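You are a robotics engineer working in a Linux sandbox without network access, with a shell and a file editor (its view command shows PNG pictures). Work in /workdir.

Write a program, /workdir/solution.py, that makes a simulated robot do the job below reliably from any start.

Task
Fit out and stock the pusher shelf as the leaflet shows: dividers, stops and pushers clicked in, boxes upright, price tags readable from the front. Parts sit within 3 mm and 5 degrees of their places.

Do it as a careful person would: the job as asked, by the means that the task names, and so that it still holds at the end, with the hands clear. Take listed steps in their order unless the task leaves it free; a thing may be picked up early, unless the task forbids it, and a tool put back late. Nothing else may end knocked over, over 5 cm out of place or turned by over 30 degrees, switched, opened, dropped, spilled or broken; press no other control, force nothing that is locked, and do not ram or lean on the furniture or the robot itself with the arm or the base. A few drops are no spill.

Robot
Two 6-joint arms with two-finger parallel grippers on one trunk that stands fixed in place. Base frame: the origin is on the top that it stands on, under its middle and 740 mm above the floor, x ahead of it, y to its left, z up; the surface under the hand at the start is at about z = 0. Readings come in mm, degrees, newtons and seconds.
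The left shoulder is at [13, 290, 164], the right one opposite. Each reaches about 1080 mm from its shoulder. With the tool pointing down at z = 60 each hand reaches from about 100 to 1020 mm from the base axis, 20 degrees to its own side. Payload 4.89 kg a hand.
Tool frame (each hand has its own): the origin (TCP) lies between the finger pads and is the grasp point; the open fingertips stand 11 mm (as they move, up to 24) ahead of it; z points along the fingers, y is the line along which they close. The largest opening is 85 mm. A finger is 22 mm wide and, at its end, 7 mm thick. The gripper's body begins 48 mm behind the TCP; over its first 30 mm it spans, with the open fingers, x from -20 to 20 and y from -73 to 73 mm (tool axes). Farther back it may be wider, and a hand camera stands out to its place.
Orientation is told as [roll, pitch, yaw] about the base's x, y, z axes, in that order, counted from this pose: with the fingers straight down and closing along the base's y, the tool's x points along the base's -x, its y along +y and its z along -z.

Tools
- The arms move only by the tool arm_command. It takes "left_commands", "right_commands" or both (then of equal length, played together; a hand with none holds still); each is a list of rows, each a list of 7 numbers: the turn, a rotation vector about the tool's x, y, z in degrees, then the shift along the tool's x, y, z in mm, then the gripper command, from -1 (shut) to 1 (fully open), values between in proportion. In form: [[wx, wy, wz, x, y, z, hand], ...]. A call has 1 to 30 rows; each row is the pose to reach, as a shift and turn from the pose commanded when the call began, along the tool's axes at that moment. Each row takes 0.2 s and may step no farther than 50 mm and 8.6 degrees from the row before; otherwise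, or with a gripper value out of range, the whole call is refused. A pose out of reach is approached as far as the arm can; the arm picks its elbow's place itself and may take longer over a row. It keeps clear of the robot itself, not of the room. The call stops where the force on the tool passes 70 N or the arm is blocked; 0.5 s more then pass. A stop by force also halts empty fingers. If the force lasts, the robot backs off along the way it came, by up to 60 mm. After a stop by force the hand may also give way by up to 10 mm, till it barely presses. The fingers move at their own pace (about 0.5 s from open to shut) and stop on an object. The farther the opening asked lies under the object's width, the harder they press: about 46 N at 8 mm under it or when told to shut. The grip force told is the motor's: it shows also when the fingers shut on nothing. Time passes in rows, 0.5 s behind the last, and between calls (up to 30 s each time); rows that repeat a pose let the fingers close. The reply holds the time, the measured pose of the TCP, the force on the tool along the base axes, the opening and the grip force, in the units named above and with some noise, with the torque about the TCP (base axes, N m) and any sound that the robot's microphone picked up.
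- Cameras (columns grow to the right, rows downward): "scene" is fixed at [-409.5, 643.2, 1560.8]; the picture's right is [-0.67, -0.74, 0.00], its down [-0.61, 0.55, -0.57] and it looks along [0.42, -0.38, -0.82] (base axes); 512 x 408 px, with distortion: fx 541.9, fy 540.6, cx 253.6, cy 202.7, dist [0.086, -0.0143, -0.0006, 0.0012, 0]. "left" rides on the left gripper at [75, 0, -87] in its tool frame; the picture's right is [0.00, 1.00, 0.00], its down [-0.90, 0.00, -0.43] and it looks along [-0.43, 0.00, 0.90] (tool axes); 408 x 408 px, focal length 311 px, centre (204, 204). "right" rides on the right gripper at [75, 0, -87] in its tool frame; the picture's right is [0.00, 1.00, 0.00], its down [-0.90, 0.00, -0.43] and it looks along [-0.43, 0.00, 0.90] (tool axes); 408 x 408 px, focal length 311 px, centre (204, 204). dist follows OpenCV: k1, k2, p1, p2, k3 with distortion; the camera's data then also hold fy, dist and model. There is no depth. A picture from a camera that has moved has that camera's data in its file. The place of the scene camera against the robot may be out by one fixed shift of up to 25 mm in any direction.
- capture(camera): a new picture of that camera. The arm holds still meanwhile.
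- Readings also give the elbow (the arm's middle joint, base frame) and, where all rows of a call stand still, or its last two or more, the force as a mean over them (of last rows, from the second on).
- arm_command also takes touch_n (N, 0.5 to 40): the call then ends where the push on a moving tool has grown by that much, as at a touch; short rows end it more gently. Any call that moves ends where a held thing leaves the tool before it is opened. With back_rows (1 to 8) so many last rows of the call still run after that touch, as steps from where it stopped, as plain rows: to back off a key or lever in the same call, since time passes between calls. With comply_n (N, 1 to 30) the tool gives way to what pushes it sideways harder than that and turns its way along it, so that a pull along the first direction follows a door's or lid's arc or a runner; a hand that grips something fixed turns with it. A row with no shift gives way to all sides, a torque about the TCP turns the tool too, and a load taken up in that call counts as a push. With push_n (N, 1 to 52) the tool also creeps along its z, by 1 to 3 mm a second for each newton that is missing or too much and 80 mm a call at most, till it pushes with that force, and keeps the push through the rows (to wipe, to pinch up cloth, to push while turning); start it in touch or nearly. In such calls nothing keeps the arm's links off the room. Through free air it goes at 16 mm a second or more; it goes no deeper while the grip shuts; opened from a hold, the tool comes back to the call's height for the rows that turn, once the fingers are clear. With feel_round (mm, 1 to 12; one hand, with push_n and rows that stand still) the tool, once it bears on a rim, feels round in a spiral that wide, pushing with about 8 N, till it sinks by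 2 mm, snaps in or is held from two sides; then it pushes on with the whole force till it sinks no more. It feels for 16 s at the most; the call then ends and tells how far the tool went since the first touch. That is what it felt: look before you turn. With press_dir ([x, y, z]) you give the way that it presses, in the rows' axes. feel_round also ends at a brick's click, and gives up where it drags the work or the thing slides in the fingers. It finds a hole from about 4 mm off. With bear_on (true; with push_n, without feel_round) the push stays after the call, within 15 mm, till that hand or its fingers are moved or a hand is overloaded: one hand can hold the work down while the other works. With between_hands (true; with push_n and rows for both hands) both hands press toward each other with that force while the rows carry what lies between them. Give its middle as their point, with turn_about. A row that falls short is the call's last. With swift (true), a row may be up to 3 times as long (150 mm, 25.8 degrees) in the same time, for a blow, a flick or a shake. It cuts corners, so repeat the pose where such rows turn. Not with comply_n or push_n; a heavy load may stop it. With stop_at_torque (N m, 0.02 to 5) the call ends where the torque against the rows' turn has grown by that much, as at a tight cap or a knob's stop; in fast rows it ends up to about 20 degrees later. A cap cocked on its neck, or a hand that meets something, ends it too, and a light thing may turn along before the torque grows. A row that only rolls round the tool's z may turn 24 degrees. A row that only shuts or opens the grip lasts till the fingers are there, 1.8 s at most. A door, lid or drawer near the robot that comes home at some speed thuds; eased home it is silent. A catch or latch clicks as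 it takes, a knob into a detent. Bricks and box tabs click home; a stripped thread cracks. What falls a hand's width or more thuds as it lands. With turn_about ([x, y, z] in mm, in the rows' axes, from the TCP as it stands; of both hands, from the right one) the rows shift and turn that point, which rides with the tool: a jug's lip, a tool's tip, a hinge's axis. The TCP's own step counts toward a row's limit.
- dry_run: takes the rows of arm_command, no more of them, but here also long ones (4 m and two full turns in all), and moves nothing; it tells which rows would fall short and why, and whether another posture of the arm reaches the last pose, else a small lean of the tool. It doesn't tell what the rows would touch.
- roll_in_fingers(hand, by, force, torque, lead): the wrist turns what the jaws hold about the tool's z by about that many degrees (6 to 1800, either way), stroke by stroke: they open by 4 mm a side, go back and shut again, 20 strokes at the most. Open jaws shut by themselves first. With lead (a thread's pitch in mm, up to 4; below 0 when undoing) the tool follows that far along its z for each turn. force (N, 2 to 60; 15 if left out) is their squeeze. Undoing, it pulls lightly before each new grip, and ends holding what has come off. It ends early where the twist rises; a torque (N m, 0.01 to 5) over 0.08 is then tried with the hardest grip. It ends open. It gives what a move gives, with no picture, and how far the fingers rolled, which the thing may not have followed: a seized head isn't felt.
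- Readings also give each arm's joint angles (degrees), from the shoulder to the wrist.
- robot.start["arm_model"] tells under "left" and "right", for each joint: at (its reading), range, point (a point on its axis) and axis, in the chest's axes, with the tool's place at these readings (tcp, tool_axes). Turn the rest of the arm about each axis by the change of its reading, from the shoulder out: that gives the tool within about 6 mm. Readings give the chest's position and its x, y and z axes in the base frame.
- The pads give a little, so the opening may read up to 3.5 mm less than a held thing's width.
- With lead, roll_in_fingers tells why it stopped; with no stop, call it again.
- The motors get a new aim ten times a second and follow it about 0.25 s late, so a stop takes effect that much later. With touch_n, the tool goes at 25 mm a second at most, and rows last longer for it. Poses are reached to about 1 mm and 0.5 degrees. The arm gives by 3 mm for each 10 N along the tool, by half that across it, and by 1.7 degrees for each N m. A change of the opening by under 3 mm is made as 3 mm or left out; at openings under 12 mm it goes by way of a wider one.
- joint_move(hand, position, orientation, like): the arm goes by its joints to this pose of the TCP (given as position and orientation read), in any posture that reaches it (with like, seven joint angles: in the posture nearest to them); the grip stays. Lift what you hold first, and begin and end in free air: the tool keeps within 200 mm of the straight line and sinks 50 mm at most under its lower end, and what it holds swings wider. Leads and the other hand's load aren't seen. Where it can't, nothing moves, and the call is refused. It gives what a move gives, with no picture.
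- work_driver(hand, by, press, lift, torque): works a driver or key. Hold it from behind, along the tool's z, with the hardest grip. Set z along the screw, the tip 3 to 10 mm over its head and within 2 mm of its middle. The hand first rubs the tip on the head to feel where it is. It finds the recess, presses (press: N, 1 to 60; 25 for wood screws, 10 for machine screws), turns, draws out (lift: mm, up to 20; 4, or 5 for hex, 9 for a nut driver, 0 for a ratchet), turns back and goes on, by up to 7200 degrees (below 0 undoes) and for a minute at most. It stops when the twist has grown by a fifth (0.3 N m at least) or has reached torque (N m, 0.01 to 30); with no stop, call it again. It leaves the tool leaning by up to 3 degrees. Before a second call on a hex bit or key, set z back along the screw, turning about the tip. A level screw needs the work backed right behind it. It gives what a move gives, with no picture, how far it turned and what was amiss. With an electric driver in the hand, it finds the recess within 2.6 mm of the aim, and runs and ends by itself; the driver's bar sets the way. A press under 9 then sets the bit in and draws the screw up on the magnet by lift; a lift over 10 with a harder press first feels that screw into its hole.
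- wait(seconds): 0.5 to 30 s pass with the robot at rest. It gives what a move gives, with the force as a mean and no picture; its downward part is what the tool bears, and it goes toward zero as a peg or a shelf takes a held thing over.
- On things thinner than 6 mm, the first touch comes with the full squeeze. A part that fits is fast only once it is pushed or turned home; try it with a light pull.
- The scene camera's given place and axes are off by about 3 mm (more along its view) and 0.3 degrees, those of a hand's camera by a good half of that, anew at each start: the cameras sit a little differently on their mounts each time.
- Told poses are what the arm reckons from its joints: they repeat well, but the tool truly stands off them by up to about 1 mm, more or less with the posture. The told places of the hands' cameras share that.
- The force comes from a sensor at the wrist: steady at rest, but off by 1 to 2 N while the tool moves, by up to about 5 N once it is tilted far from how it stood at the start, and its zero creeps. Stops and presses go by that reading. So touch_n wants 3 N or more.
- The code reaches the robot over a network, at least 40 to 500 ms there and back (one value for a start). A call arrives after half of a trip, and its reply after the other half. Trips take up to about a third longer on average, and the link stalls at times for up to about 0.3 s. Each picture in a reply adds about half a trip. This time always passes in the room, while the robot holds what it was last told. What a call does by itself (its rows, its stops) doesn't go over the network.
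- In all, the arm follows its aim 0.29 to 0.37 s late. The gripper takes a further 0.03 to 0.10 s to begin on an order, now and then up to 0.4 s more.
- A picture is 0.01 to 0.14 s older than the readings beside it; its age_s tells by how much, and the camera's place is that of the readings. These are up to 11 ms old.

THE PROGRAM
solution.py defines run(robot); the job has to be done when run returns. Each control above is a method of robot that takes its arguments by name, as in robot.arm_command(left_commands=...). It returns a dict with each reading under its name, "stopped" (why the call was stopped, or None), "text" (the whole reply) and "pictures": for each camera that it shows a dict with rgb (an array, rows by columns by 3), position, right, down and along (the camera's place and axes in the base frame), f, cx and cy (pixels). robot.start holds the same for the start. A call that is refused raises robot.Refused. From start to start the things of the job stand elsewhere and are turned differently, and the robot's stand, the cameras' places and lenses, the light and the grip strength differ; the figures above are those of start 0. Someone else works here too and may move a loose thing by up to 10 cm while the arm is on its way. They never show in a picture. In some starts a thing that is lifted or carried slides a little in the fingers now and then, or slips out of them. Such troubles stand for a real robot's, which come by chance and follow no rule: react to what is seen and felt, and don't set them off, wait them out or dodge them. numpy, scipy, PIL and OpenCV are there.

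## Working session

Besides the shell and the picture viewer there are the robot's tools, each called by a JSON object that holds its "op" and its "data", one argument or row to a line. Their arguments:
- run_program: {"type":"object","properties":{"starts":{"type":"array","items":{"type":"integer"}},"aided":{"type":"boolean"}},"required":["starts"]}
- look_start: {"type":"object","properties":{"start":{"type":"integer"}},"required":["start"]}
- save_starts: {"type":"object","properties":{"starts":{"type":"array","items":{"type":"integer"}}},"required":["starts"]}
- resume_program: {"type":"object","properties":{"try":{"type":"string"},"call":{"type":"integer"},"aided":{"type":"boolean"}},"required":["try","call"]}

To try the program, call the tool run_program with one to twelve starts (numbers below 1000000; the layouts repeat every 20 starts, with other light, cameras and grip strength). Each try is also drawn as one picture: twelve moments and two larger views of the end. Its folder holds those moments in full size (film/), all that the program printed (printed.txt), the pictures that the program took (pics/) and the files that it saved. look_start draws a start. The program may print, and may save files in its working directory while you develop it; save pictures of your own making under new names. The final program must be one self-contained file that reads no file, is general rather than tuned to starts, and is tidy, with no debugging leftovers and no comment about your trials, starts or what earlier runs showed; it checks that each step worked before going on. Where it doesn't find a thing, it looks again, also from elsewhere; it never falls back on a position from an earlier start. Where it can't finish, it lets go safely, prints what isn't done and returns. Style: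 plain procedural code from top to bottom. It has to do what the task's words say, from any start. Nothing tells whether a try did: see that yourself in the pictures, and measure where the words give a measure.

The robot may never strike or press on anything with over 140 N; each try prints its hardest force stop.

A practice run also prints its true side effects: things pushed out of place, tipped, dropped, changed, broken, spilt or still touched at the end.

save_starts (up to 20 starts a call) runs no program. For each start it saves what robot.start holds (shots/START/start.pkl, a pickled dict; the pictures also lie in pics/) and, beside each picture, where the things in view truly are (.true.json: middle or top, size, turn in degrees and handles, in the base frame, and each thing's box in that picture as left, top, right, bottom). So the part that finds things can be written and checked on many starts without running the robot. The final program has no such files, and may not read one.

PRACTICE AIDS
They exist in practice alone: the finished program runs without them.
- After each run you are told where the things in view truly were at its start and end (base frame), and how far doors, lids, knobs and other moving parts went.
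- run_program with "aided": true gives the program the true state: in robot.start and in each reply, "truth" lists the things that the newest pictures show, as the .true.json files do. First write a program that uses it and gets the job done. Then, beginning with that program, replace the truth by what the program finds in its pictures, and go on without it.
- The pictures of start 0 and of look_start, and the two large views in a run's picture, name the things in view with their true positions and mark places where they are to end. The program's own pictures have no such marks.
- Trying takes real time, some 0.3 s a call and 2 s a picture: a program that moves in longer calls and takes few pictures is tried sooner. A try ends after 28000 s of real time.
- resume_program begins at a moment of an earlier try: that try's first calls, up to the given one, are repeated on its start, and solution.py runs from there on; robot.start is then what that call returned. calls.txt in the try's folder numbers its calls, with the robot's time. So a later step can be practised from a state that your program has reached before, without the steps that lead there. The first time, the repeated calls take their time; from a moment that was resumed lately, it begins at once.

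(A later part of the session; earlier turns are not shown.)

```bash
cd /workdir && cat src/c_parts.py src/d_vision.py
```

```text
# ---------------------------------------------------------------- the job's things
# A part's frame lies in the middle of its underside, with x toward the back of the shelf once it is in place.

UNKNOWN, TABLE, WHITE, BLACK, RED, ORANGE, GREEN, BLUE, MIXED = range(9)
COLOUR_NAMES = {WHITE: "white", BLACK: "black", RED: "red", ORANGE: "orange", GREEN: "green", BLUE: "blue"}


def resting(solids, down):
    """The pose in which a part rests on z = 0 with about this side down."""
    planes = ConvexHull(np.vstack([body["corners"] for body in solids])).equations
    plane = planes[np.argmax(planes[:, :3] @ down)]
    return frame((0, 0, -plane[3]), Rotation.align_vectors([-UP], [plane[:3]])[0].as_rotvec(degrees=True))


def part(solids, downs, alike, twins, grips):
    """downs: the sides it can rest on. alike: half turns that keep its shape. twins: those that change nothing at all."""
    points = skin(solids, 1.5)
    probes, apart = [], np.full(len(points), np.inf)
    while len(probes) < 50:
        probes.append(points[apart.argmax()])
        apart = np.minimum(apart, norm(points - probes[-1], axis=1))
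    middle = (points.min(0) + points.max(0)) / 2
    turns = {name: frame(middle) @ frame(turn=180 * axis) @ frame(-middle) for name, axis in zip("xyz", np.eye(3))}
    return {"solids": solids, "points": points, "probes": np.array(probes), "marks": outline_marks(solids, 3),
            "middle": middle, "rests": [resting(solids, down) for down in downs], "grips": grips,
            "alike": [np.eye(4)] + [turns[name] for name in alike], "twins": [np.eye(4)] + [turns[name] for name in twins]}


# A grip is the axis along which the fingers close, the width there, and the points that may lie on the pads' middle line.
PARTS = {
    "divider": part([block((-80, 80), (-8, 8), (0, 7)), prism(blade(79.5, 7, 54, 13.5), 1, (-1.5, 1.5))],
                    [(0, 0, -1), (0, 1, 0.14)], "z", "z",
                    [(1, 3, [(x, 0, 44) for x in (0, -25, 25)]),
                     (2, 7, [(x, y, 3.5) for x in (-55, 55) for y in (-4.5, 4.5)])]),
    "stop": part([block((-8, 8), (-23, 23), (0, 7)), prism(blade(23, 7, 36, 6), 0, (-2.1, 2.1))],
                 [(0, 0, -1), (1, 0, 0.2), (0, 1, 0)], "z", "z",
                 [(0, 4.2, [(0, 0, 25)]), (1, 46, [(0, 0, 10), (0, 0, 15)])]),
    "pusher": part([block((-18, -14.5), (-21.7, 21.7), (6, 66)), block((-14.5, 18), (-19, 19), (6, 10)),
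                    block((-18, 18), (11.7, 16.5), (0, 6)), block((-18, 18), (-16.5, -11.7), (0, 6)),
                    prism(ring((-2, 21.7), 12), 1, (-9, 9))],
                   [(0, 0, -1), (-1, 0, 0), (0.12, 1, 0), (0.12, -1, 0), (0.87, 0, 0.5)], "", "",
                   [(1, 18, [(-2, 0, 22), (2, 0, 22)]), (0, 3.5, [(-16.25, 0, 55)]), (1, 43.4, [(-16, 0, 50), (-16, 0, 25)])]),
    "tag": part([block((-15, 15), (-26, 26), (0, 16))], [(0, 0, -1), (1, 0, 0), (0, 1, 0)], "xyz", "",
                [(0, 30, [(0, 0, 11)]), (1, 52, [(0, 0, 11)])]),
    "box": part([block((-15, 15), (-28, 28), (0, 90))], [(0, 0, -1), (1, 0, 0), (0, 1, 0)], "xyz", "z",
                [(1, 56, [(0, 0, 80), (0, 0, 60)]), (0, 30, [(0, 0, 80), (0, 0, 60)])]),
}
STOCK = ([("box", colour, 2) for colour in (RED, BLUE, GREEN)] + [("tag", colour, 1) for colour in (RED, BLUE, GREEN)]
         + [("stop", ORANGE, 3), ("pusher", BLACK, 3), ("divider", WHITE, 4)])

# The shelf's frame lies in the middle of its top, with x toward its back.
SHELF_TOP, POCKET_DEPTH, LANES, LANE_WALLS = 28.0, 6.0, (72.0, 0.0, -72.0), (108.0, 36.0, -36.0, -108.0)
SHELF = [block((-114, 114), (-126, 126), (-SHELF_TOP, 0)), block((12, 35), (-148, 148), (-SHELF_TOP, -19))]
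POCKETS = ([(26, wall, 80.4, 8.4) for wall in LANE_WALLS] + [(-46, lane, 8.4, 23.4) for lane in LANES]
           + [(-91, lane, 15.4, 26.4) for lane in LANES] + [(47, lane + side, 18.4, 2.9) for lane in LANES for side in (-14, 14)])
LEAFLET = [prism([(-97, 0), (97, 0), (38, 265)], 1, (-210, 210))]

# All that the program knows while it runs.
world = {}


# ---------------------------------------------------------------- pictures

GRID_CORNER, GRID_STEP, GRID_SIZE, LEVELS = np.array([-100.0, -760.0]), 4.0, (220, 380), np.arange(0.0, 127.0, 6.0)


def camera_of(view):
    return view["told"] @ world["mount"][view["hand"]]


def project(view, points, camera=None):
    local = apply(inv(camera_of(view) if camera is None else camera), points)
    return local[..., :2] / np.maximum(local[..., 2:], 5) * view["focal"] + view["centre"]


def sample(image, pixels, smooth=False):
    pixels = np.asarray(pixels, np.float32)
    rows = pixels.reshape(len(pixels), -1, 2)
    values = cv2.remap(image, rows, None, cv2.INTER_CUBIC if smooth else cv2.INTER_NEAREST)
    return values.reshape(pixels.shape[:-1] + image.shape[2:])


def cover(view, pose, solids, grow=0):
    """The pixels that these bodies cover, as a mask."""
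    mask = np.zeros(view["rgb"].shape[:2], np.uint8)
    camera = camera_of(view)
    for body in solids:
        pixels = np.clip(project(view, apply(pose, body["corners"]), camera), -4000, 4000)
        cv2.fillConvexPoly(mask, cv2.convexHull(np.round(pixels * 8).astype(np.int32)), 1, shift=3)
    kernel = np.ones((2 * abs(grow) + 1,) * 2, np.uint8)
    return (cv2.dilate(mask, kernel) if grow >= 0 else cv2.erode(mask, kernel)) > 0


def cover_of(view, thing, grow=0):
    return cover(view, thing["pose"], PARTS[thing["kind"]]["solids"], grow)


def robot_cover(view, reply):
    """The pixels in which the robot itself may show."""
    height, width = view["rgb"].shape[:2]
    pixels = np.dstack(np.meshgrid(np.arange(1.5, width, 4), np.arange(1.5, height, 4)))
    rays = unit(np.dstack([(pixels - view["centre"]) / view["focal"], np.ones(pixels.shape[:2])]))
    capsules = [POST]
    for hand in HANDS:
        arm = arm_capsules(hand, np.delete(reply[hand + "_joint angles"], 2))
        other_hand = [(*apply(tool_pose(reply, hand), [(0, 0, -100), (0, 0, -40)]), 90)]
        capsules += arm[:5] if hand == view["hand"] else arm + other_hand
    hidden = np.zeros(rays.shape[:2], bool)
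    for start, end, radius in capsules:
        centres = apply(inv(view["told"]), np.linspace(start, end, int(norm(end - start) / 25) + 2))
        along = rays @ centres.T
        hidden |= ((along > 0) & ((centres ** 2).sum(1) - along ** 2 < (radius + 12) ** 2)).any(-1)
    hidden = cv2.resize(hidden.astype(np.uint8), (width, height), interpolation=cv2.INTER_NEAREST) > 0
    fingers = hand_shape(round(reply[view["hand"] + "_opening"]))["seen"]
    return hidden | cover(view, view["told"] @ inv(CAMERA_MOUNT), fingers, 5)


def view_from(hand, picture, reply):
    told = frame(picture["position"])
    told[:3, :3] = Rotation.from_matrix(np.column_stack([picture["right"], picture["down"], picture["along"]])).as_matrix()
    view = {"hand": hand, "told": told, "focal": picture["f"], "centre": np.array([picture["cx"], picture["cy"]]) - 0.5,
            "rgb": np.asarray(picture["rgb"]), "tool": tool_pose(reply, hand)}
    view["robot"] = robot_cover(view, reply)
    return view


def flatten(view, image, z):
    """The image laid on the table's grid, as if all that it shows lay at height z."""
    to_camera = inv(camera_of(view))[:3] @ np.array(
        [[0, GRID_STEP, GRID_CORNER[0]], [GRID_STEP, 0, GRID_CORNER[1]], [0, 0, z], [0, 0, 1]])
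    lens = np.array([[view["focal"], 0, view["centre"][0]], [0, view["focal"], view["centre"][1]], [0, 0, 1]])
    flat = cv2.warpPerspective(image.astype(np.float32), lens @ to_camera, GRID_SIZE[::-1], flags=cv2.WARP_INVERSE_MAP | 1)
    return flat * (to_camera[2, 0] * np.arange(GRID_SIZE[1]) + to_camera[2, 1] * np.arange(GRID_SIZE[0])[:, None] > -to_camera[2, 2])


def table_spots(view):
    """Where each pixel's ray meets z = 0."""
    height, width = view["rgb"].shape[:2]
    camera = camera_of(view)
    pixels = np.dstack(np.meshgrid(np.arange(width), np.arange(height)))
    rays = np.dstack([(pixels - view["centre"]) / view["focal"], np.ones((height, width))]) @ camera[:3, :3].T
    return camera[:2, 3] - rays[..., :2] * camera[2, 3] / np.minimum(rays[..., 2:], -0.01)


def learn_table_colour(hand, views):
    """Colours are judged against the table, which is what most of these pictures show."""
    pixels = []
    for view in views:
        x, y = table_spots(view).transpose(2, 0, 1)
        pixels.append(view["rgb"][~view["robot"] & (x > 0) & (x < 500) & (abs(y) < 540)])
    logs = np.log(np.vstack(pixels)[::7] + 8.0)
    tint = logs[:, [0, 2]] - logs[:, 1:2]
    centre = np.median(tint, axis=0)
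    for width in (0.12, 0.08, 0.06, 0.06):
        near = norm(tint - centre, axis=1) < width
        centre = tint[near].mean(0)
    world["table colour"][hand] = np.median(logs[near], axis=0)


def read_colours(view):
    """Name each pixel's colour, and keep an image in which edges of hue and of brightness count alike."""
    table = world["table colour"][view["hand"]]
    rgb = cv2.GaussianBlur(view["rgb"].astype(np.float32), (0, 0), 0.7) + 8
    red, green, blue = (np.log(rgb) - table).transpose(2, 0, 1)
    warm, cold = red - green - 0.11, blue - green - 0.12
    hue, strength = np.degrees(np.arctan2(cold, warm)), np.hypot(warm, cold)
    grey = 1 + (0.11 * warm + 0.12 * cold) / 0.0265
    label = np.where(grey > 0.42 + 0.4 * np.clip(green, -0.3, 0.3), WHITE, TABLE).astype(np.uint8)
    label[green < 0.37 * np.clip(grey, -1, 0.9) - 0.65] = BLACK
    label[(strength > 0.26) & (hue > -45) & (hue < 30)] = RED
    label[(strength > 0.3) & (hue > -93) & (hue <= -45)] = ORANGE
    label[(strength > 0.45) & (hue > -150) & (hue <= -93)] = GREEN
    label[(strength > 0.2) & ((hue > 100) | (hue < -170))] = BLUE
    bare = cv2.morphologyEx(np.uint8((label == TABLE) & (strength < 0.33)), cv2.MORPH_OPEN, np.ones((5, 5), np.uint8))
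    label[(label == TABLE) & (bare == 0)] = MIXED
    label[view["robot"]] = UNKNOWN
    if "table" in world:
        on_table = sample(world["table"], ((table_spots(view) - GRID_CORNER) / GRID_STEP)[..., ::-1]) > 0
        label[~on_table & np.isin(label, (TABLE, WHITE, BLACK, MIXED))] = UNKNOWN
    level = (rgb / np.exp(table)).astype(np.float32)
    view["label"], view["shades"] = label, level @ np.float32([[0.3, 1.5, 0], [0.5, -1.5, -1.5], [0.2, 0, 1.5]])


def seen_as_table(views, z):
    return np.max([flatten(view, cv2.erode(np.uint8(view["label"] == TABLE), None), z) for view in views], axis=0)


def learn_table_outline(views):
    bare = cv2.morphologyEx(np.uint8(seen_as_table(views, 0) > 0.5), cv2.MORPH_OPEN, np.ones((5, 5), np.uint8))
    _, regions, stats, _ = cv2.connectedComponentsWithStats(bare)
    wide = np.flatnonzero(stats[1:, cv2.CC_STAT_AREA] > 0.1 * stats[1:, cv2.CC_STAT_AREA].max()) + 1
    world["table"] = cv2.fillConvexPoly(np.zeros_like(bare), cv2.convexHull(cv2.findNonZero(np.uint8(np.isin(regions, wide)))), 1)
    for view in views:
        read_colours(view)


def sweep(volume, cells, points):
    """The mean of a volume over the points, for each of the cells taken as their origin."""
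    steps = np.round(points / (GRID_STEP, GRID_STEP, LEVELS[1])).astype(int)
    rows = np.clip(cells[:, :1] + steps[:, 0], 0, GRID_SIZE[0] - 1)
    columns = np.clip(cells[:, 1:] + steps[:, 1], 0, GRID_SIZE[1] - 1)
    return volume[np.clip(steps[:, 2], 0, len(volume) - 1), rows, columns].mean(1)


def cells_within(low, high):
    low, high = ((np.array(corner) - GRID_CORNER) // GRID_STEP for corner in (low, high))
    return np.array(list(itertools.product(range(int(low[0]), int(high[0])), range(int(low[1]), int(high[1])))))


# ---------------------------------------------------------------- shelf and leaflet

def rectangle_rim(x, y, half_x, half_y, step):
    """Points round a level rectangle, and the inward direction at each."""
    points, inward = [], []
    for axis, half, length in ((0, half_x, half_y), (1, half_y, half_x)):
        along = np.linspace(-length, length, int(2 * length / step) + 3)[1:-1]
        for side in (-1, 1):
            points += [np.insert([t, 0], axis, side * half) + (x, y, 0) for t in along]
            inward += [-side * np.eye(3)[axis]] * len(along)
    return np.array(points), np.array(inward)


def find_footprint(views, half, z, low, high):
    """The pose of the rectangle of this size that has bare table round it and none in it."""
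    bare = seen_as_table(views, z)[None]
    rim, inward = rectangle_rim(0, 0, *half, 14)
    outer = np.vstack([rim - 5 * inward, rim - 10 * inward])
    inner = np.vstack([rim + 2 * inward, rim + 8 * inward, rim / 2])
    cells, best = cells_within(low, high), (-np.inf,)
    for yaw in np.arange(-30, 30.1, 1.5):
        turn = frame(turn=(0, 0, yaw))
        scores = sweep(bare, cells, apply(turn, outer)) - 3 * sweep(bare, cells, apply(turn, inner))
        best = max(best, (scores.max(), yaw, *(cells[scores.argmax()] * GRID_STEP + GRID_CORNER)))
    return frame((*best[2:], z), (0, 0, best[1])) if best[0] > 0.15 else None


def peak(values, offsets, weights):
    """For each row, the offset of its best local top, to a fraction of a step, and that top's height."""
    before, here, after = values[:, :-2], values[:, 1:-1], values[:, 2:]
    ranks = np.where((here >= before) & (here > after), here * weights[..., 1:-1], 0)
    rows, top = np.arange(len(values)), ranks.argmax(1)
    a, b, c = before[rows, top], here[rows, top], after[rows, top]
    fraction = np.clip(0.5 * (a - c) / np.minimum(a - 2 * b + c, -1e-6), -1, 1)
    return offsets[top + 1] + fraction * (offsets[1] - offsets[0]), ranks[rows, top]


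def across(view, points, tangents, outward):
    """The pixels of edge points and the unit vectors that cross the edge there toward outward."""
    pixels = project(view, points)
    normals = unit((project(view, points + 0.1 * tangents) - pixels)[:, ::-1] * (1, -1))
    return pixels, normals * np.sign(((project(view, points + 0.1 * outward) - pixels) * normals).sum(1))[:, None]


def fit_shelf(hand, views, shelf):
    """Fit the shelf's pose and the camera's seat on the hand to the pockets' rims. Tells the share that matched."""
    rims = [rectangle_rim(*pocket, 5) for pocket in POCKETS]
    points, inward = (np.vstack(column) for column in zip(*rims))
    narrow = np.concatenate([[pocket[3] < 5] * len(rim[0]) for pocket, rim in zip(POCKETS, rims)])

    def misses(change):
        pose, mount = shelf @ frame(change[:3], (0, 0, change[3])), frame(change[4:7], change[7:])
        return np.concatenate([((project(view, apply(pose, spots), view["told"] @ mount) - pixels) * normals).sum(1)
                               for view, spots, pixels, normals in matches] + [change[2:3] * 6, change[4:7] * (0.5, 0.5, 0.1), change[7:] * 5])

    change = np.zeros(10)
    for reach in (7, 5, 4, 3, 2, 2, 1.5):
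        pose, world["mount"][hand] = shelf @ frame(change[:3], (0, 0, change[3])), frame(change[4:7], change[7:])
        matches, expected = [], 1
        for view in views:
            rim, into = apply(pose, points), inward @ pose[:3, :3].T
            pixels, normals = across(view, rim, np.cross(into, UP), into)
            wall = ((project(view, rim - 5 * UP) - pixels) * normals).sum(1)
            offsets = np.arange(-reach - 0.75, reach + 0.8, 0.25)
            light = sample(view["shades"][..., 0], pixels[:, None] + normals[:, None] * offsets[:, None], True)
            rise = (light[:, 4:] - light[:, :-4]) * np.where((wall > 0) | narrow, -1, 1)[:, None]
            shift, height = peak(rise, offsets[2:-2], np.ones(len(offsets) - 4))
            usable = ((wall > 3) | (wall < -1)) & (sample(view["label"], pixels[:, None] + [(-7, -7), (7, 7)]) != UNKNOWN).all(1)
            good = usable & (height > 0.03)
            matches.append((view, points[good], (pixels + normals * shift[:, None])[good], normals[good]))
            expected += usable.sum()
        result = least_squares(misses, change, loss="soft_l1", f_scale=0.3)
        change = result.x
    world["mount"][hand] = frame(change[4:7], change[7:])
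    return shelf @ frame(change[:3], (0, 0, change[3])), np.sum(abs(result.fun[:-7]) < 0.6) / expected


def read_lane_colours(view):
    """The goods' colours from left to right in the leaflet's view from above, or None."""
    across_face, up_face = np.meshgrid(np.arange(-75.0, -205.0, -1), np.arange(10.0, 95.0))
    face = np.dstack([-97 + up_face * 0.454, across_face, up_face * 0.891])
    label = sample(view["label"], project(view, apply(world["leaflet"], face)))
    places = {colour: np.nonzero(label == colour)[1] for colour in (RED, BLUE, GREEN)}
    if min(len(found) for found in places.values()) < 40:
        return None
    order = sorted(places, key=lambda colour: np.median(places[colour]))
    steps = np.diff([np.median(places[colour]) for colour in order])
    return order if 0.6 < steps[0] / max(steps[1], 1) < 1.6 else None


# ---------------------------------------------------------------- parts

def middle_of(thing):
    return apply(thing["pose"], PARTS[thing["kind"]]["middle"])


def shows(view, thing):
    """Whether a fair part of the thing lies in the picture and isn't behind the robot."""
    probes = apply(thing["pose"], PARTS[thing["kind"]]["probes"])
    return np.mean(sample(view["label"], project(view, probes)) != UNKNOWN) > 0.3


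def outline_matches(view, thing, reach):
    """Match the thing's outline to edges at which its colour ends.

    Gives the matched points of the part, their pixels and edge normals, and how many could have matched.
    """
    marks, pose, colour = PARTS[thing["kind"]]["marks"], thing["pose"], thing["colour"]
    facing = np.einsum("nkd,nd->nk", marks[:, 2:], apply(inv(pose), camera_of(view)[:3, 3]) - marks[:, 0]) > 0
    marks = marks[facing[:, 0] != facing[:, 1]]
    turned = marks @ pose[:3, :3].T
    pixels, normals = across(view, turned[:, 0] + pose[:3, 3], turned[:, 1], turned[:, 2] + turned[:, 3])
    offsets = np.arange(-reach - 2.5, reach + 2.6, 0.5)
    lines = pixels[:, None] + normals[:, None] * offsets[:, None]
    labels = sample(view["label"], lines)
    outer = sample(np.uint8(cover_of(view, thing)), pixels + 1.8 * normals) == 0
    usable = outer & (labels != UNKNOWN).all(1)
    shades = sample(view["shades"], lines, True)
    slope = norm(shades[:, 5:-3] - shades[:, 3:-5], axis=2)
    own, table = np.float32(labels == colour), np.float32(labels == TABLE)
    ending = np.clip(own[:, :-8] + own[:, 1:-7] - own[:, 8:] - own[:, 7:-1], 0, 1)
    ending = np.maximum(ending, table[:, 8:] * (0.8 - 0.5 * table[:, :-8]))
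    shift, height = peak(np.sqrt(np.maximum(slope - 0.02, 0)), offsets[4:-4], ending / (1 + (offsets[4:-4] / reach) ** 2))
    good = usable & (height > 0.04)
    clear = usable & (good | np.isin(labels[:, len(offsets) // 2 + 5], (TABLE, colour)))
    return marks[good, 0], (pixels + normals * shift[:, None])[good], normals[good], clear.sum()


def fit(thing, views, free=(0, 1, 5), reaches=(8, 6, 4, 3, 2), axes=None):
    """A copy of the thing, moved along the free axes (x, y, z, then the turns) till its outline matches the views."""
    thing, free = dict(thing), list(free)
    views = [view for view in views if shows(view, thing)]
    thing["matched"], thing["support"] = 0, 0.0
    for reach in reaches if views else ():
        matches = [(view, *outline_matches(view, thing, reach)) for view in views]
        anchor = frame(middle_of(thing))
        anchor[:3, :3] = np.eye(3) if axes is None else axes[:3, :3]

        def moved(change):
            full = np.zeros(6)
            full[free] = change
            return anchor @ frame(full[:3], full[3:]) @ inv(anchor) @ thing["pose"]

        def misses(change):
            pose = moved(change)
            return np.concatenate([((project(view, apply(pose, points)) - pixels) * normals).sum(1)
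                                   for view, points, pixels, normals, _ in matches])

        start = misses(np.zeros(len(free)))
        slopes = np.column_stack([misses(step * 0.1) - start for step in np.eye(len(free))]) / 0.1
        change = np.zeros(len(free))
        for scale in (reach, reach / 2, reach / 4, reach / 4):
            weighted = slopes.T / (1 + ((start + slopes @ change) / scale) ** 2)
            change = -np.linalg.solve(weighted @ slopes + 0.05 * np.eye(len(free)), weighted @ start)
        thing["pose"] = moved(change)
        thing["matched"] = int(np.sum(abs(start + slopes @ change) < 1.2))
        thing["support"] = thing["matched"] / max(sum(match[-1] for match in matches), 12)
    return thing


def explained(view, things):
    mask = np.zeros(view["label"].shape, bool)
    for thing in things:
        mask |= cover_of(view, thing, 2)
    return mask


def evidence(view, colour, things):
    """Per pixel: for a new thing of this colour (1), against it (-2) or neither, and whether the pixel counts."""
    label = view["label"]
    counts = (label != UNKNOWN) & ~explained(view, things) & ~cover(view, world["leaflet"], LEAFLET, 6)
    own = label == colour
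    if colour in (WHITE, BLACK):
        shelf = cover(view, world["shelf"][view["hand"]], SHELF, 2)
        own &= ~shelf if colour == WHITE else ~shelf | (cv2.morphologyEx(np.uint8(own), cv2.MORPH_OPEN, np.ones((7, 7))) > 0)
    return counts * (own - 2.0 * (label == TABLE)), counts


def worth(thing, views, clues):
    """The area of its colour that the thing would explain, less the table it would hide, summed over the views."""
    total = 0.0
    for view, (clue, _) in zip(views, clues):
        scale = norm(middle_of(thing) - view["told"][:3, 3]) / view["focal"]
        total += clue[cover_of(view, thing)].sum() * scale ** 2
    return total


def agreement(thing, views):
    """The shares of the thing's picture that have its colour and that show the table."""
    labels = np.concatenate([view["label"][cover_of(view, thing, -1)] for view in views])
    labels = labels[labels != UNKNOWN]
    return (np.mean(labels == thing["colour"]), np.mean(labels == TABLE)) if len(labels) > 60 else (0.0, 0.0)


def convincing(thing, views):
    own, table = agreement(thing, views)
    return thing["matched"] >= 15 and thing["support"] > 0.6 and own > 0.15 and table < 0.15


def guesses(kind, colour, views, clues):
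    """The resting poses that best fill the space that the colour's patches leave for such a part."""
    volume = np.array([sum(flatten(view, clue, z) for view, (clue, _) in zip(views, clues))
                       / (0.5 + sum(flatten(view, counts, z) for view, (_, counts) in zip(views, clues))) for z in LEVELS])
    volume = np.array([(cv2.dilate(level, None) * 2 + level) / 3 for level in volume], np.float32)
    likely = cv2.dilate(np.uint8(volume[1:7].max(0) > 0.3), np.ones((5, 5), np.uint8)) & world["table"]
    cells = np.argwhere(likely)
    spots = cells * GRID_STEP + GRID_CORNER
    on_shelf = (abs(apply(inv(world["shelf"]["left"]), np.pad(spots, ((0, 0), (0, 1))))[:, :2]) < (114, 126)).all(1)
    shape, found = PARTS[kind], []
    for rest, (base, chosen) in itertools.product(shape["rests"], ((0, ~on_shelf), (SHELF_TOP, on_shelf))):
        if not chosen.any():
            continue
        rest = frame((0, 0, base) - apply(rest, shape["middle"]) * (1, 1, 0)) @ rest
        turns = [frame(turn=(0, 0, yaw)) @ rest for yaw in range(0, 360, 4 if kind == "divider" else 10)]
        scores = np.array([sweep(volume, cells[chosen], apply(turn, shape["probes"])) for turn in turns])
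        for _ in range(12):
            turn, cell = np.unravel_index(scores.argmax(), scores.shape)
            if scores[turn, cell] < 0.12:
                break
            found.append((scores[turn, cell], frame((*spots[chosen][cell], 0)) @ turns[turn]))
            apart = np.abs((np.arange(len(turns)) - turn) * 360 / len(turns))
            alike = np.minimum(apart, 360 - apart) < 35 if kind == "pusher" else np.minimum(apart % 180, -apart % 180) < 35
            if kind in ("divider", "stop") and rest[2, 2] < 0.9:
                alike = np.minimum(apart, 360 - apart) < 35
            scores[np.ix_(alike, norm(spots[chosen] - spots[chosen][cell], axis=1) < (30 if kind == "divider" else 18))] = -1
    found.sort(key=lambda entry: -entry[0])
    return [{"kind": kind, "colour": colour, "pose": pose, "placed": False} for _, pose in found]


def missing(kind, colour):
    count = next(count for *sort, count in STOCK if sort == [kind, colour])
    return count - sum((thing["kind"], thing["colour"]) == (kind, colour) for thing in world["things"] + list(world["held"].values()))


def search(views):
    """Add to the known things those missing ones that the views show."""
    for kind, colour, _ in STOCK:
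        wanted = None
        while 0 < missing(kind, colour) != wanted:
            wanted = missing(kind, colour)
            clues = [evidence(view, colour, world["things"]) for view in views]
            fitted = [fit(guess, views) for guess in guesses(kind, colour, views, clues)[:10 + 8 * wanted]]
            fitted = [(thing, worth(thing, views, clues)) for thing in fitted if convincing(thing, views)]
            for thing, value in sorted(fitted, key=lambda entry: -entry[1] * entry[0]["support"] ** 2):
                if missing(kind, colour) and worth(thing, views, clues) > max(0.6 * value, 100):
                    world["things"].append(thing)
                    clues = [evidence(view, colour, world["things"]) for view in views]


def face_reading(thing, pose, view):
    """How much a view speaks for a tag's label or a box's stripe lying as it would in this pose."""
    tag = thing["kind"] == "tag"
    xs, ys = np.arange(-9.5, 9.6, 0.5) * (1 if tag else 0.15), np.arange(-20.0, 20.1, 0.5)
    height, score = 2 * PARTS[thing["kind"]]["middle"][2], 0.0
    for z, sign in ((height, 1), (0, -1)):
        points = apply(pose, np.dstack([*np.meshgrid(xs, ys, indexing="ij"), np.full((len(xs), len(ys)), z)]))
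        sight = camera_of(view)[:3, 3] - points.mean((0, 1))
        facing = sign * unit(sight) @ pose[:3, 2]
        pixels = project(view, points)
        label = sample(view["label"], pixels)
        others = explained(view, [other for other in world["things"] if other is not thing and
                                  norm(middle_of(other) - view["told"][:3, 3]) < norm(sight)])
        if facing < 0.2 or (label == UNKNOWN).any() or sample(np.uint8(others), pixels).any():
            continue
        weight = facing * (200 / norm(sight)) ** 2
        pale = np.mean(label != thing["colour"])
        score += weight * sign * (2 * pale - 1)
        if tag and sign > 0 and pale > 0.6:
            light = sample(view["shades"][..., 0], pixels, True)
            ink = np.clip(1 - light / np.percentile(light, 90), 0, 1) ** 2 + 1e-6
            name_line, price = (np.average(xs, weights=ink[:, columns].sum(1)) for columns in (abs(ys) > 13, abs(ys) < 11))
            score += weight * np.clip((name_line - price) / 6, -1, 1)
    return score


def orient(thing, views):
    """Of the poses in which a tag or a box has the same outline, choose the one that its print shows."""
    shape = PARTS[thing["kind"]]
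    if len(shape["alike"]) > len(shape["twins"]):
        poses = [thing["pose"] @ turn for turn in shape["alike"]]
        scores = [sum(face_reading(thing, pose, view) for view in views) + 0.05 * (k == 0) for k, pose in enumerate(poses)]
        thing["pose"] = poses[np.argmax(scores)]
```

```bash
cd /workdir && cat src/e_motion.py src/f_plan.py
```

```text
# ---------------------------------------------------------------- room to move

MARGINS, RELIEF_CORNER, RELIEF_SIZE = (1, 2, 4, 8, 14), np.array([-100, -800]), (920, 1600)
CARRY_HEIGHT, OPEN = 140.0, 85


def heights(points):
    top = np.zeros(RELIEF_SIZE, np.float32)
    cells = np.clip(np.round(points[:, :2] - RELIEF_CORNER).astype(int), 0, np.subtract(RELIEF_SIZE, 1))
    np.maximum.at(top, tuple(cells.T), points[:, 2])
    return top


def widened(top, radius):
    return cv2.dilate(top, cv2.getStructuringElement(cv2.MORPH_ELLIPSE, (2 * radius + 1,) * 2))


def points_of(thing):
    return apply(thing["pose"], PARTS[thing["kind"]]["points"])


def relief(without=None):
    """For each of the margins, the height that a hand has to keep over each spot of the table."""
    if "fixtures" not in world:
        world["fixtures"] = (widened(heights(apply(world["shelf"]["left"], skin(SHELF, 2))), 2),
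                             widened(heights(apply(world["leaflet"], skin(LEAFLET, 5))), 10))
    floor, top = world["fixtures"]
    others = [points_of(thing) for thing in world["things"] if thing is not without]
    top, maps = np.maximum(top, heights(np.vstack(others + [np.zeros((1, 3))]))), []
    for before, margin in zip((0, *MARGINS), MARGINS):
        top, floor = widened(top, margin - before), widened(floor, margin - before)
        maps.append(np.maximum(top + (top > 0) * np.float32(margin / 2 + 1), floor + 1.5))
    return maps


def margin_of(points, maps):
    """The widest of the margins that the points keep, or 0."""
    cells = tuple(np.clip(np.round(points[:, :2] - RELIEF_CORNER).astype(int), 0, np.subtract(RELIEF_SIZE, 1)).T)
    kept = 0
    for margin, top in zip(MARGINS, maps):
        if (points[:, 2] < top[cells]).any():
            break
        kept = margin
    return kept


def hand_points(tool, opening):
    return apply(tool, hand_shape(min(round(opening), OPEN))["points"])


def load_points(hand, tool):
    held = world["held"].get(hand)
    return apply(tool @ inv(held["grip"]), PARTS[held["kind"]]["points"][::3]) if held else np.zeros((0, 3))


def other_of(hand):
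    return HANDS[hand == "left"]


def body_room(hand, tool, opening, maps, other=None):
    """How far the hand and wrist keep from the robot, if the other tool stands at other; -1 if the arm can't be there."""
    joints = arm_joints(hand, tool)
    if joints is None:
        return -1
    arm = arm_capsules(hand, joints)
    other_joints = arm_joints(other_of(hand), PARK[other_of(hand)] if other is None else other)
    rest = [POST] + (arm_capsules(other_of(hand), other_joints) if other_joints is not None else [])
    axes = [np.linspace(start, end, 7) for start, end, _ in arm[4:]]
    if margin_of(np.vstack([np.vstack(axes) + shift for shift in ((0, 0, -48), (35, 0, -33), (48, 0, 0))]), maps) < 4:
        return -1
    points = np.vstack([hand_points(tool, opening)[::17], load_points(hand, tool)[::17]])
    return min(room_to(arm[:3] + rest, points), room_to(arm[:3], np.vstack(axes[1:])) - 42, room_to(rest, np.vstack(axes)) - 42)


def legs(start, path, length=46, angle=8):
    """The path cut into steps that are short enough for a row each."""
    poses = []
    for end in path:
        count = int(max(np.divide(gap(start, end), (length, angle)))) + 1
        poses += [between(start, end, (k + 1) / count) for k in range(count)]
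        start = end
    return poses


def path_is_clear(hand, start, path, opening, maps, margin, other=None):
    before = arm_joints(hand, start)
    least = min(30, *(body_room(hand, pose, opening, maps, other) - 3 for pose in (start, path[-1])))
    for pose in legs(start, path, 16, 5):
        joints = arm_joints(hand, pose)
        if joints is None or before is not None and abs(joints - before).max() > 25:
            return False
        points = np.vstack([hand_points(pose, opening), load_points(hand, pose)])
        if margin_of(points, maps) < margin or body_room(hand, pose, opening, maps, other) < max(least, 15):
            return False
        before = joints
    return True


def raised(pose, height):
    return frame((0, 0, height)) @ pose


def way_out(hand, tool, opening, maps, load):
    """The way from a low pose up to where the hand and its load (points in the tool frame) clear all things, or None."""
    rise = CARRY_HEIGHT - np.vstack([hand_points(tool, opening), apply(tool, load)])[:, 2].min()
    if rise < 1:
        return [tool]
    outward = unit((tool[:3, 3] - ARM_BASE * (1, SIDE[hand], 1)) * (1, 1, 0))
    backward = unit(-tool[:3, 2] * (1, 1, 0) + 0.05 * outward)
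    ways = [[raised(tool, rise)]] + [[raised(tool, first), raised(frame(distance * way) @ tool, rise)]
                                     for distance in (50, 110) for first in (60, 25) for way in (backward, outward, np.array([-1, 0, 0]))]
    for way in ways:
        slant = legs(way[0], way[1:], 6)
        if (all(body_room(hand, pose, opening, maps) >= 27 for pose in legs(tool, way, 25))
                and margin_of(hand_points(way[-1], OPEN), maps) >= 8
                and all(margin_of(np.vstack([hand_points(pose, opening), apply(pose, load)]), maps) >= 4 for pose in slant)):
            return way
    return None


# ---------------------------------------------------------------- moving

PARK = {hand: frame((330, SIDE[hand] * 640, 340)) @ TOOL_DOWN for hand in HANDS}


class Stuck(Exception):
    """The job can't go on."""


def tool_of(hand):
    return tool_pose(world["reply"], hand)


def rows_for(hand, poses):
    steps = [inv(world["aim"][hand]) @ pose for pose in poses]
    command = float(np.clip(world["opening"][hand] / 42.5 - 1, -1, 1))
    return {hand + "_commands": [[*map(float, turn_of(step)), *map(float, step[:3, 3]), command] for step in steps]}


def command(hand, poses, **options):
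    """One call. The next one's rows count from between the pose that was asked and the one that was reached."""
    world["reply"] = world["robot"].arm_command(**rows_for(hand, poses), **options)
    distance, angle = gap(tool_of(hand), poses[-1])
    near = distance < 2.5 and angle < 1.5 and not world["reply"]["stopped"] and "push_n" not in options
    world["aim"][hand] = between(poses[-1], tool_of(hand), 0.5) if near else tool_of(hand)
    return not world["reply"]["stopped"] and distance < 5 and angle < 3


def drive(hand, path, length=46, **options):
    """Follow the path in straight legs, and tell whether the hand got to its end."""
    poses = legs(world["aim"][hand], path, length)
    return all(command(hand, poses[first:first + 21], **options) for first in range(0, len(poses), 21))


def set_opening(hand, opening):
    world["opening"][hand] = opening
    command(hand, [world["aim"][hand]])


def in_reach(hand, path):
    poses = legs(world["aim"][hand], path, 400, 60)
    return len(poses) <= 30 and "fall short" not in world["robot"].dry_run(**rows_for(hand, poses))["text"]


def routes(hand, start, end):
    """Ways between two high poses: the tool turns as the joints would turn it, on a straight or a swung line, lower or higher."""
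    first, last = arm_joints(hand, start), arm_joints(hand, end)
    if first is None or last is None:
        yield [end]
        return
    count = int(abs(last - first).max() / 20) + 2
    shares = np.linspace(0, 1, count + 1)[1:]
    swung = [arm_chain(hand, first + share * (last - first))[-1] for share in shares]
    for rise, straight, out in itertools.product((0, 60, 150), (True, False), (0, 90)):
        path = []
        for share, pose in zip(shares, swung):
            pose, bulge = pose.copy(), min(1, 3 * share, 3 - 3 * share)
            pose[0 if straight else 2:3, 3] = between(start, end, share)[0 if straight else 2:3, 3]
            pose[:3, 3] += bulge * (rise * UP + out * unit((pose[:3, 3] - ARM_BASE * (1, SIDE[hand], 1)) * (1, 1, 0)))
            path.append(pose)
        yield path


def travel(hand, end, then=(), maps=None):
    """Go to a high pose through free air, if the poses that are to follow are in reach as well."""
    start, tries = world["aim"][hand], 0
    maps = maps or (relief() if "leaflet" in world else [np.full(RELIEF_SIZE, CARRY_HEIGHT - 15, np.float32)] * len(MARGINS))
    for path in routes(hand, start, end):
        if tries < 3 and path_is_clear(hand, start, path, world["opening"][hand], maps, 8, tool_of(other_of(hand))):
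            if in_reach(hand, path + list(then)):
                return drive(hand, path)
            tries += 1
    return False


def rise(hand):
    """Bring a hand up over all things from wherever it is."""
    load = apply(inv(tool_of(hand)), load_points(hand, tool_of(hand)))
    way = way_out(hand, world["aim"][hand], world["opening"][hand], relief(), load)
    return drive(hand, way or [raised(world["aim"][hand], 60)])


def park(hand):
    for _ in range(3):
        if gap(tool_of(hand), PARK[hand])[0] < 10 or travel(hand, PARK[hand]):
            return
        rise(hand)
        travel(hand, frame((400, SIDE[hand] * 330, 340)) @ TOOL_DOWN)
    raise Stuck(f"the {hand} arm finds no way back to its side")


def look(hand):
    view = view_from(hand, world["robot"].capture(camera=hand)["pictures"][hand], world["reply"])
    if hand in world["table colour"]:
        read_colours(view)
    return view


def look_from(hand, stations):
    """Pictures from those of the (camera position, target, heading) stations that the hand can get to."""
    park(other_of(hand))
    if hand not in world["held"]:
        world["opening"][hand] = OPEN
    return [look(hand) for station in stations if travel(hand, camera_over(*station))]


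# ---------------------------------------------------------------- choosing a grasp

def tilt_of(tool):
    return np.degrees(np.arccos(np.clip(-tool[2, 2], -1, 1)))


def release_opening(grasp):
    return grasp["width"] + (4 if grasp["kind"] == "box" else 10)


@functools.cache
def grasps_of(kind):
    """Every way to hold a part. grip is the tool's pose in the part's frame."""
    shape, grasps = PARTS[kind], []
    for axis, width, anchors in shape["grips"]:
        closing, tip = np.eye(3)[axis], fingertip(width)[1]
        centre = anchors[0][axis]
        face = shape["points"][abs(shape["points"][:, axis] - centre - width / 2) < 0.2]
        hand = hand_shape(round(width + 2.5))["points"]
        hand = hand[hand[:, 2] > -85]
        for anchor, angle, depth in itertools.product(anchors, np.arange(0, 360, 7.5), (1, 2.5, 4.5, 7, 10, 15, 20)):
            along = frame(turn=angle * closing)[:3, (axis + 1) % 3]
            grip = frame(anchor + along * (depth - tip))
            grip[:3, :3] = np.column_stack([np.cross(closing, along), closing, along])
            x, _, z = apply(inv(grip), face).T
            area = 2.25 * np.sum((abs(x) < 11) & (z < tip) & (z > tip - 36))
            if area < 25 or depth_in(shape["solids"], apply(grip, hand)).max() > -0.7:
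                continue
            cost = 20 / np.sqrt(area) + norm((anchor - shape["middle"])[:2]) / 30
            grasps += [{"kind": kind, "grip": grip @ frame(turn=(0, 0, roll)), "width": width, "cost": cost} for roll in (0, 180)]
    return grasps


def pick_cost(hand, grasp, thing, maps, own):
    """The cost of taking the thing so, and the opening to come with; None where there is no room."""
    tool = thing["pose"] @ grasp["grip"]
    shut = margin_of(hand_points(tool, grasp["width"]), maps)
    options = []
    for spare in (12, 7) if shut and arm_joints(hand, tool) is not None else ():
        points = hand_points(tool, grasp["width"] + spare)
        margin = min(shut, margin_of(points, maps))
        if margin and margin_of(points, own):
            options.append((4 / margin + 6 / spare, grasp["width"] + spare))
    room = body_room(hand, tool, min(options)[1], maps) if options else -1
    return (min(options)[0] + max(0, 45 - room) / 8, min(options)[1]) if room >= 27 else None


def best_goal(hand, grasp, goals, maps):
    """The cheapest of the (cost, pose) goals at which the hand has room to set the part down and let go."""
    best = (np.inf, None)
    for cost, goal in goals:
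        tool = goal @ grasp["grip"]
        cost += (tilt_of(tool) / (30 if on_shelf(goal) else 50)) ** 2
        if cost >= best[0] or tilt_of(tool) > (40 if on_shelf(goal) else 66):
            continue
        margin = min(margin_of(hand_points(tool, opening), maps) for opening in (grasp["width"], release_opening(grasp)))
        room = body_room(hand, tool, release_opening(grasp), maps) if margin and cost + 4 / margin < best[0] else -1
        if room >= 35 and cost + 4 / margin + max(0, 60 - room) / 10 < best[0]:
            best = (cost + 4 / margin + max(0, 60 - room) / 10, goal)
    return best


def on_shelf(pose):
    x, y, z = apply(inv(world["shelf"]["left"]), pose[:3, 3])
    return abs(x) < 114 and abs(y) < 126 and z < 50


def plans_for(thing, goals_of):
    """The best ways to take the thing to one of its goals, with either hand, cheapest first."""
    maps, own = relief(thing), [widened(heights(points_of(thing)), 1)]
    kind, options, plans = thing["kind"], [], []
    for hand in HANDS:
        goals, extra = goals_of(hand), 2.5 * (SIDE[hand] * middle_of(thing)[1] < 0)
        for grasp in grasps_of(kind):
            tilt = tilt_of(thing["pose"] @ grasp["grip"])
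            if tilt < 66 and any((goal[2, :3] @ grasp["grip"][:3, 2]) < -0.4 for _, goal in goals):
                options.append((grasp["cost"] + (tilt / 35) ** 2 + extra, hand, grasp, goals))
    for base, hand, grasp, goals in sorted(options, key=lambda option: option[0]):
        if len(plans) >= 4 and base + 1 > plans[3]["cost"]:
            break
        pick = pick_cost(hand, grasp, thing, maps, own)
        if pick is None or len(plans) >= 4 and base + pick[0] > plans[3]["cost"]:
            continue
        cost, goal = best_goal(hand, grasp, goals, maps)
        tool, load = thing["pose"] @ grasp["grip"], apply(inv(grasp["grip"]), PARTS[kind]["probes"])
        way = None if goal is None else way_out(hand, tool, pick[1], maps, load)
        if way and way_out(hand, goal @ grasp["grip"], release_opening(grasp), maps, load):
            plans.append({"thing": thing, "hand": hand, "grasp": grasp, "opening": pick[1], "way": way, "goal": goal,
                          "cost": base + pick[0] + cost + len(way) - 1})
            plans.sort(key=lambda plan: plan["cost"])
    return plans


def shelf_goals(kind, places, hand):
    return [(0, world["shelf"][hand] @ frame(place) @ twin) for place in places for twin in PARTS[kind]["twins"]]


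def table_goals(thing, hand, rests, avoid=None):
    """Poses on the freest spots of the table, in these (cost, rest) ways of lying."""
    shape = PARTS[thing["kind"]]
    maps = relief(thing)
    free = cv2.distanceTransform(np.uint8(maps[0] < 2), cv2.DIST_L2, 3)
    spots = np.array(list(itertools.product(range(120, 520, 10), range(-520, 530, 10))))
    from_base = norm(spots[:, None] - ARM_BASE[:2] * [(1, 1), (1, -1)], axis=2)
    costs = (150 / np.clip(free[tuple((spots - RELIEF_CORNER).T)], 1, 110) + np.maximum(0, 300 - from_base.min(1)) / 25
             + norm(spots - (330, SIDE[hand] * 300), axis=1) / 300 + np.maximum(0, 170 - norm(spots, axis=1)) / 15)
    if avoid is not None:
        costs += np.maximum(0, 180 - norm(spots - avoid[:2], axis=1)) / 10
    goals = []
    for _ in range(4):
        spot, spot_cost = spots[costs.argmin()], costs.min()
        costs[norm(spots - spot, axis=1) < 70] = np.inf
        for (cost, rest), yaw in itertools.product(rests, range(0, 360, 30)):
            goal = frame((*spot, 0), (0, 0, yaw)) @ frame(-apply(rest, shape["middle"]) * (1, 1, 0)) @ rest
            points = apply(goal, shape["points"][::5])
            if margin_of(points + 1.6 * UP, maps) >= 14:
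                goals.append((cost + spot_cost + abs(np.sin(np.radians(yaw / 2))) * (thing["kind"] == "pusher"), goal))
    return sorted(goals, key=lambda goal: goal[0])


def staging_plans(thing, avoid=None):
    """Ways to set the thing on a free spot: upright if that can be done at once, else as nearly so as may be."""
    shape = PARTS[thing["kind"]]
    rests = [rest @ turn for rest in shape["rests"] for turn in shape["alike"]]
    for low, high in ((0.9, 1.1), (-0.6, 0.9), (-1.1, -0.6)):
        chosen = {tuple(rest[2, :3].round(2) + 0.0): (0, rest) for rest in rests if low < rest[2, 2] < high}
        plans = chosen and plans_for(thing, lambda hand: table_goals(thing, hand, chosen.values(), avoid))
        if plans:
            return plans
    return []


def handover_goals(hand):
    """A lying divider is held up between the hands with its blade toward the other one."""
    return [(0, frame((330, 0, 260), (SIDE[hand] * 45, 0, 0)) @ twin) for twin in PARTS["divider"]["twins"]]
```

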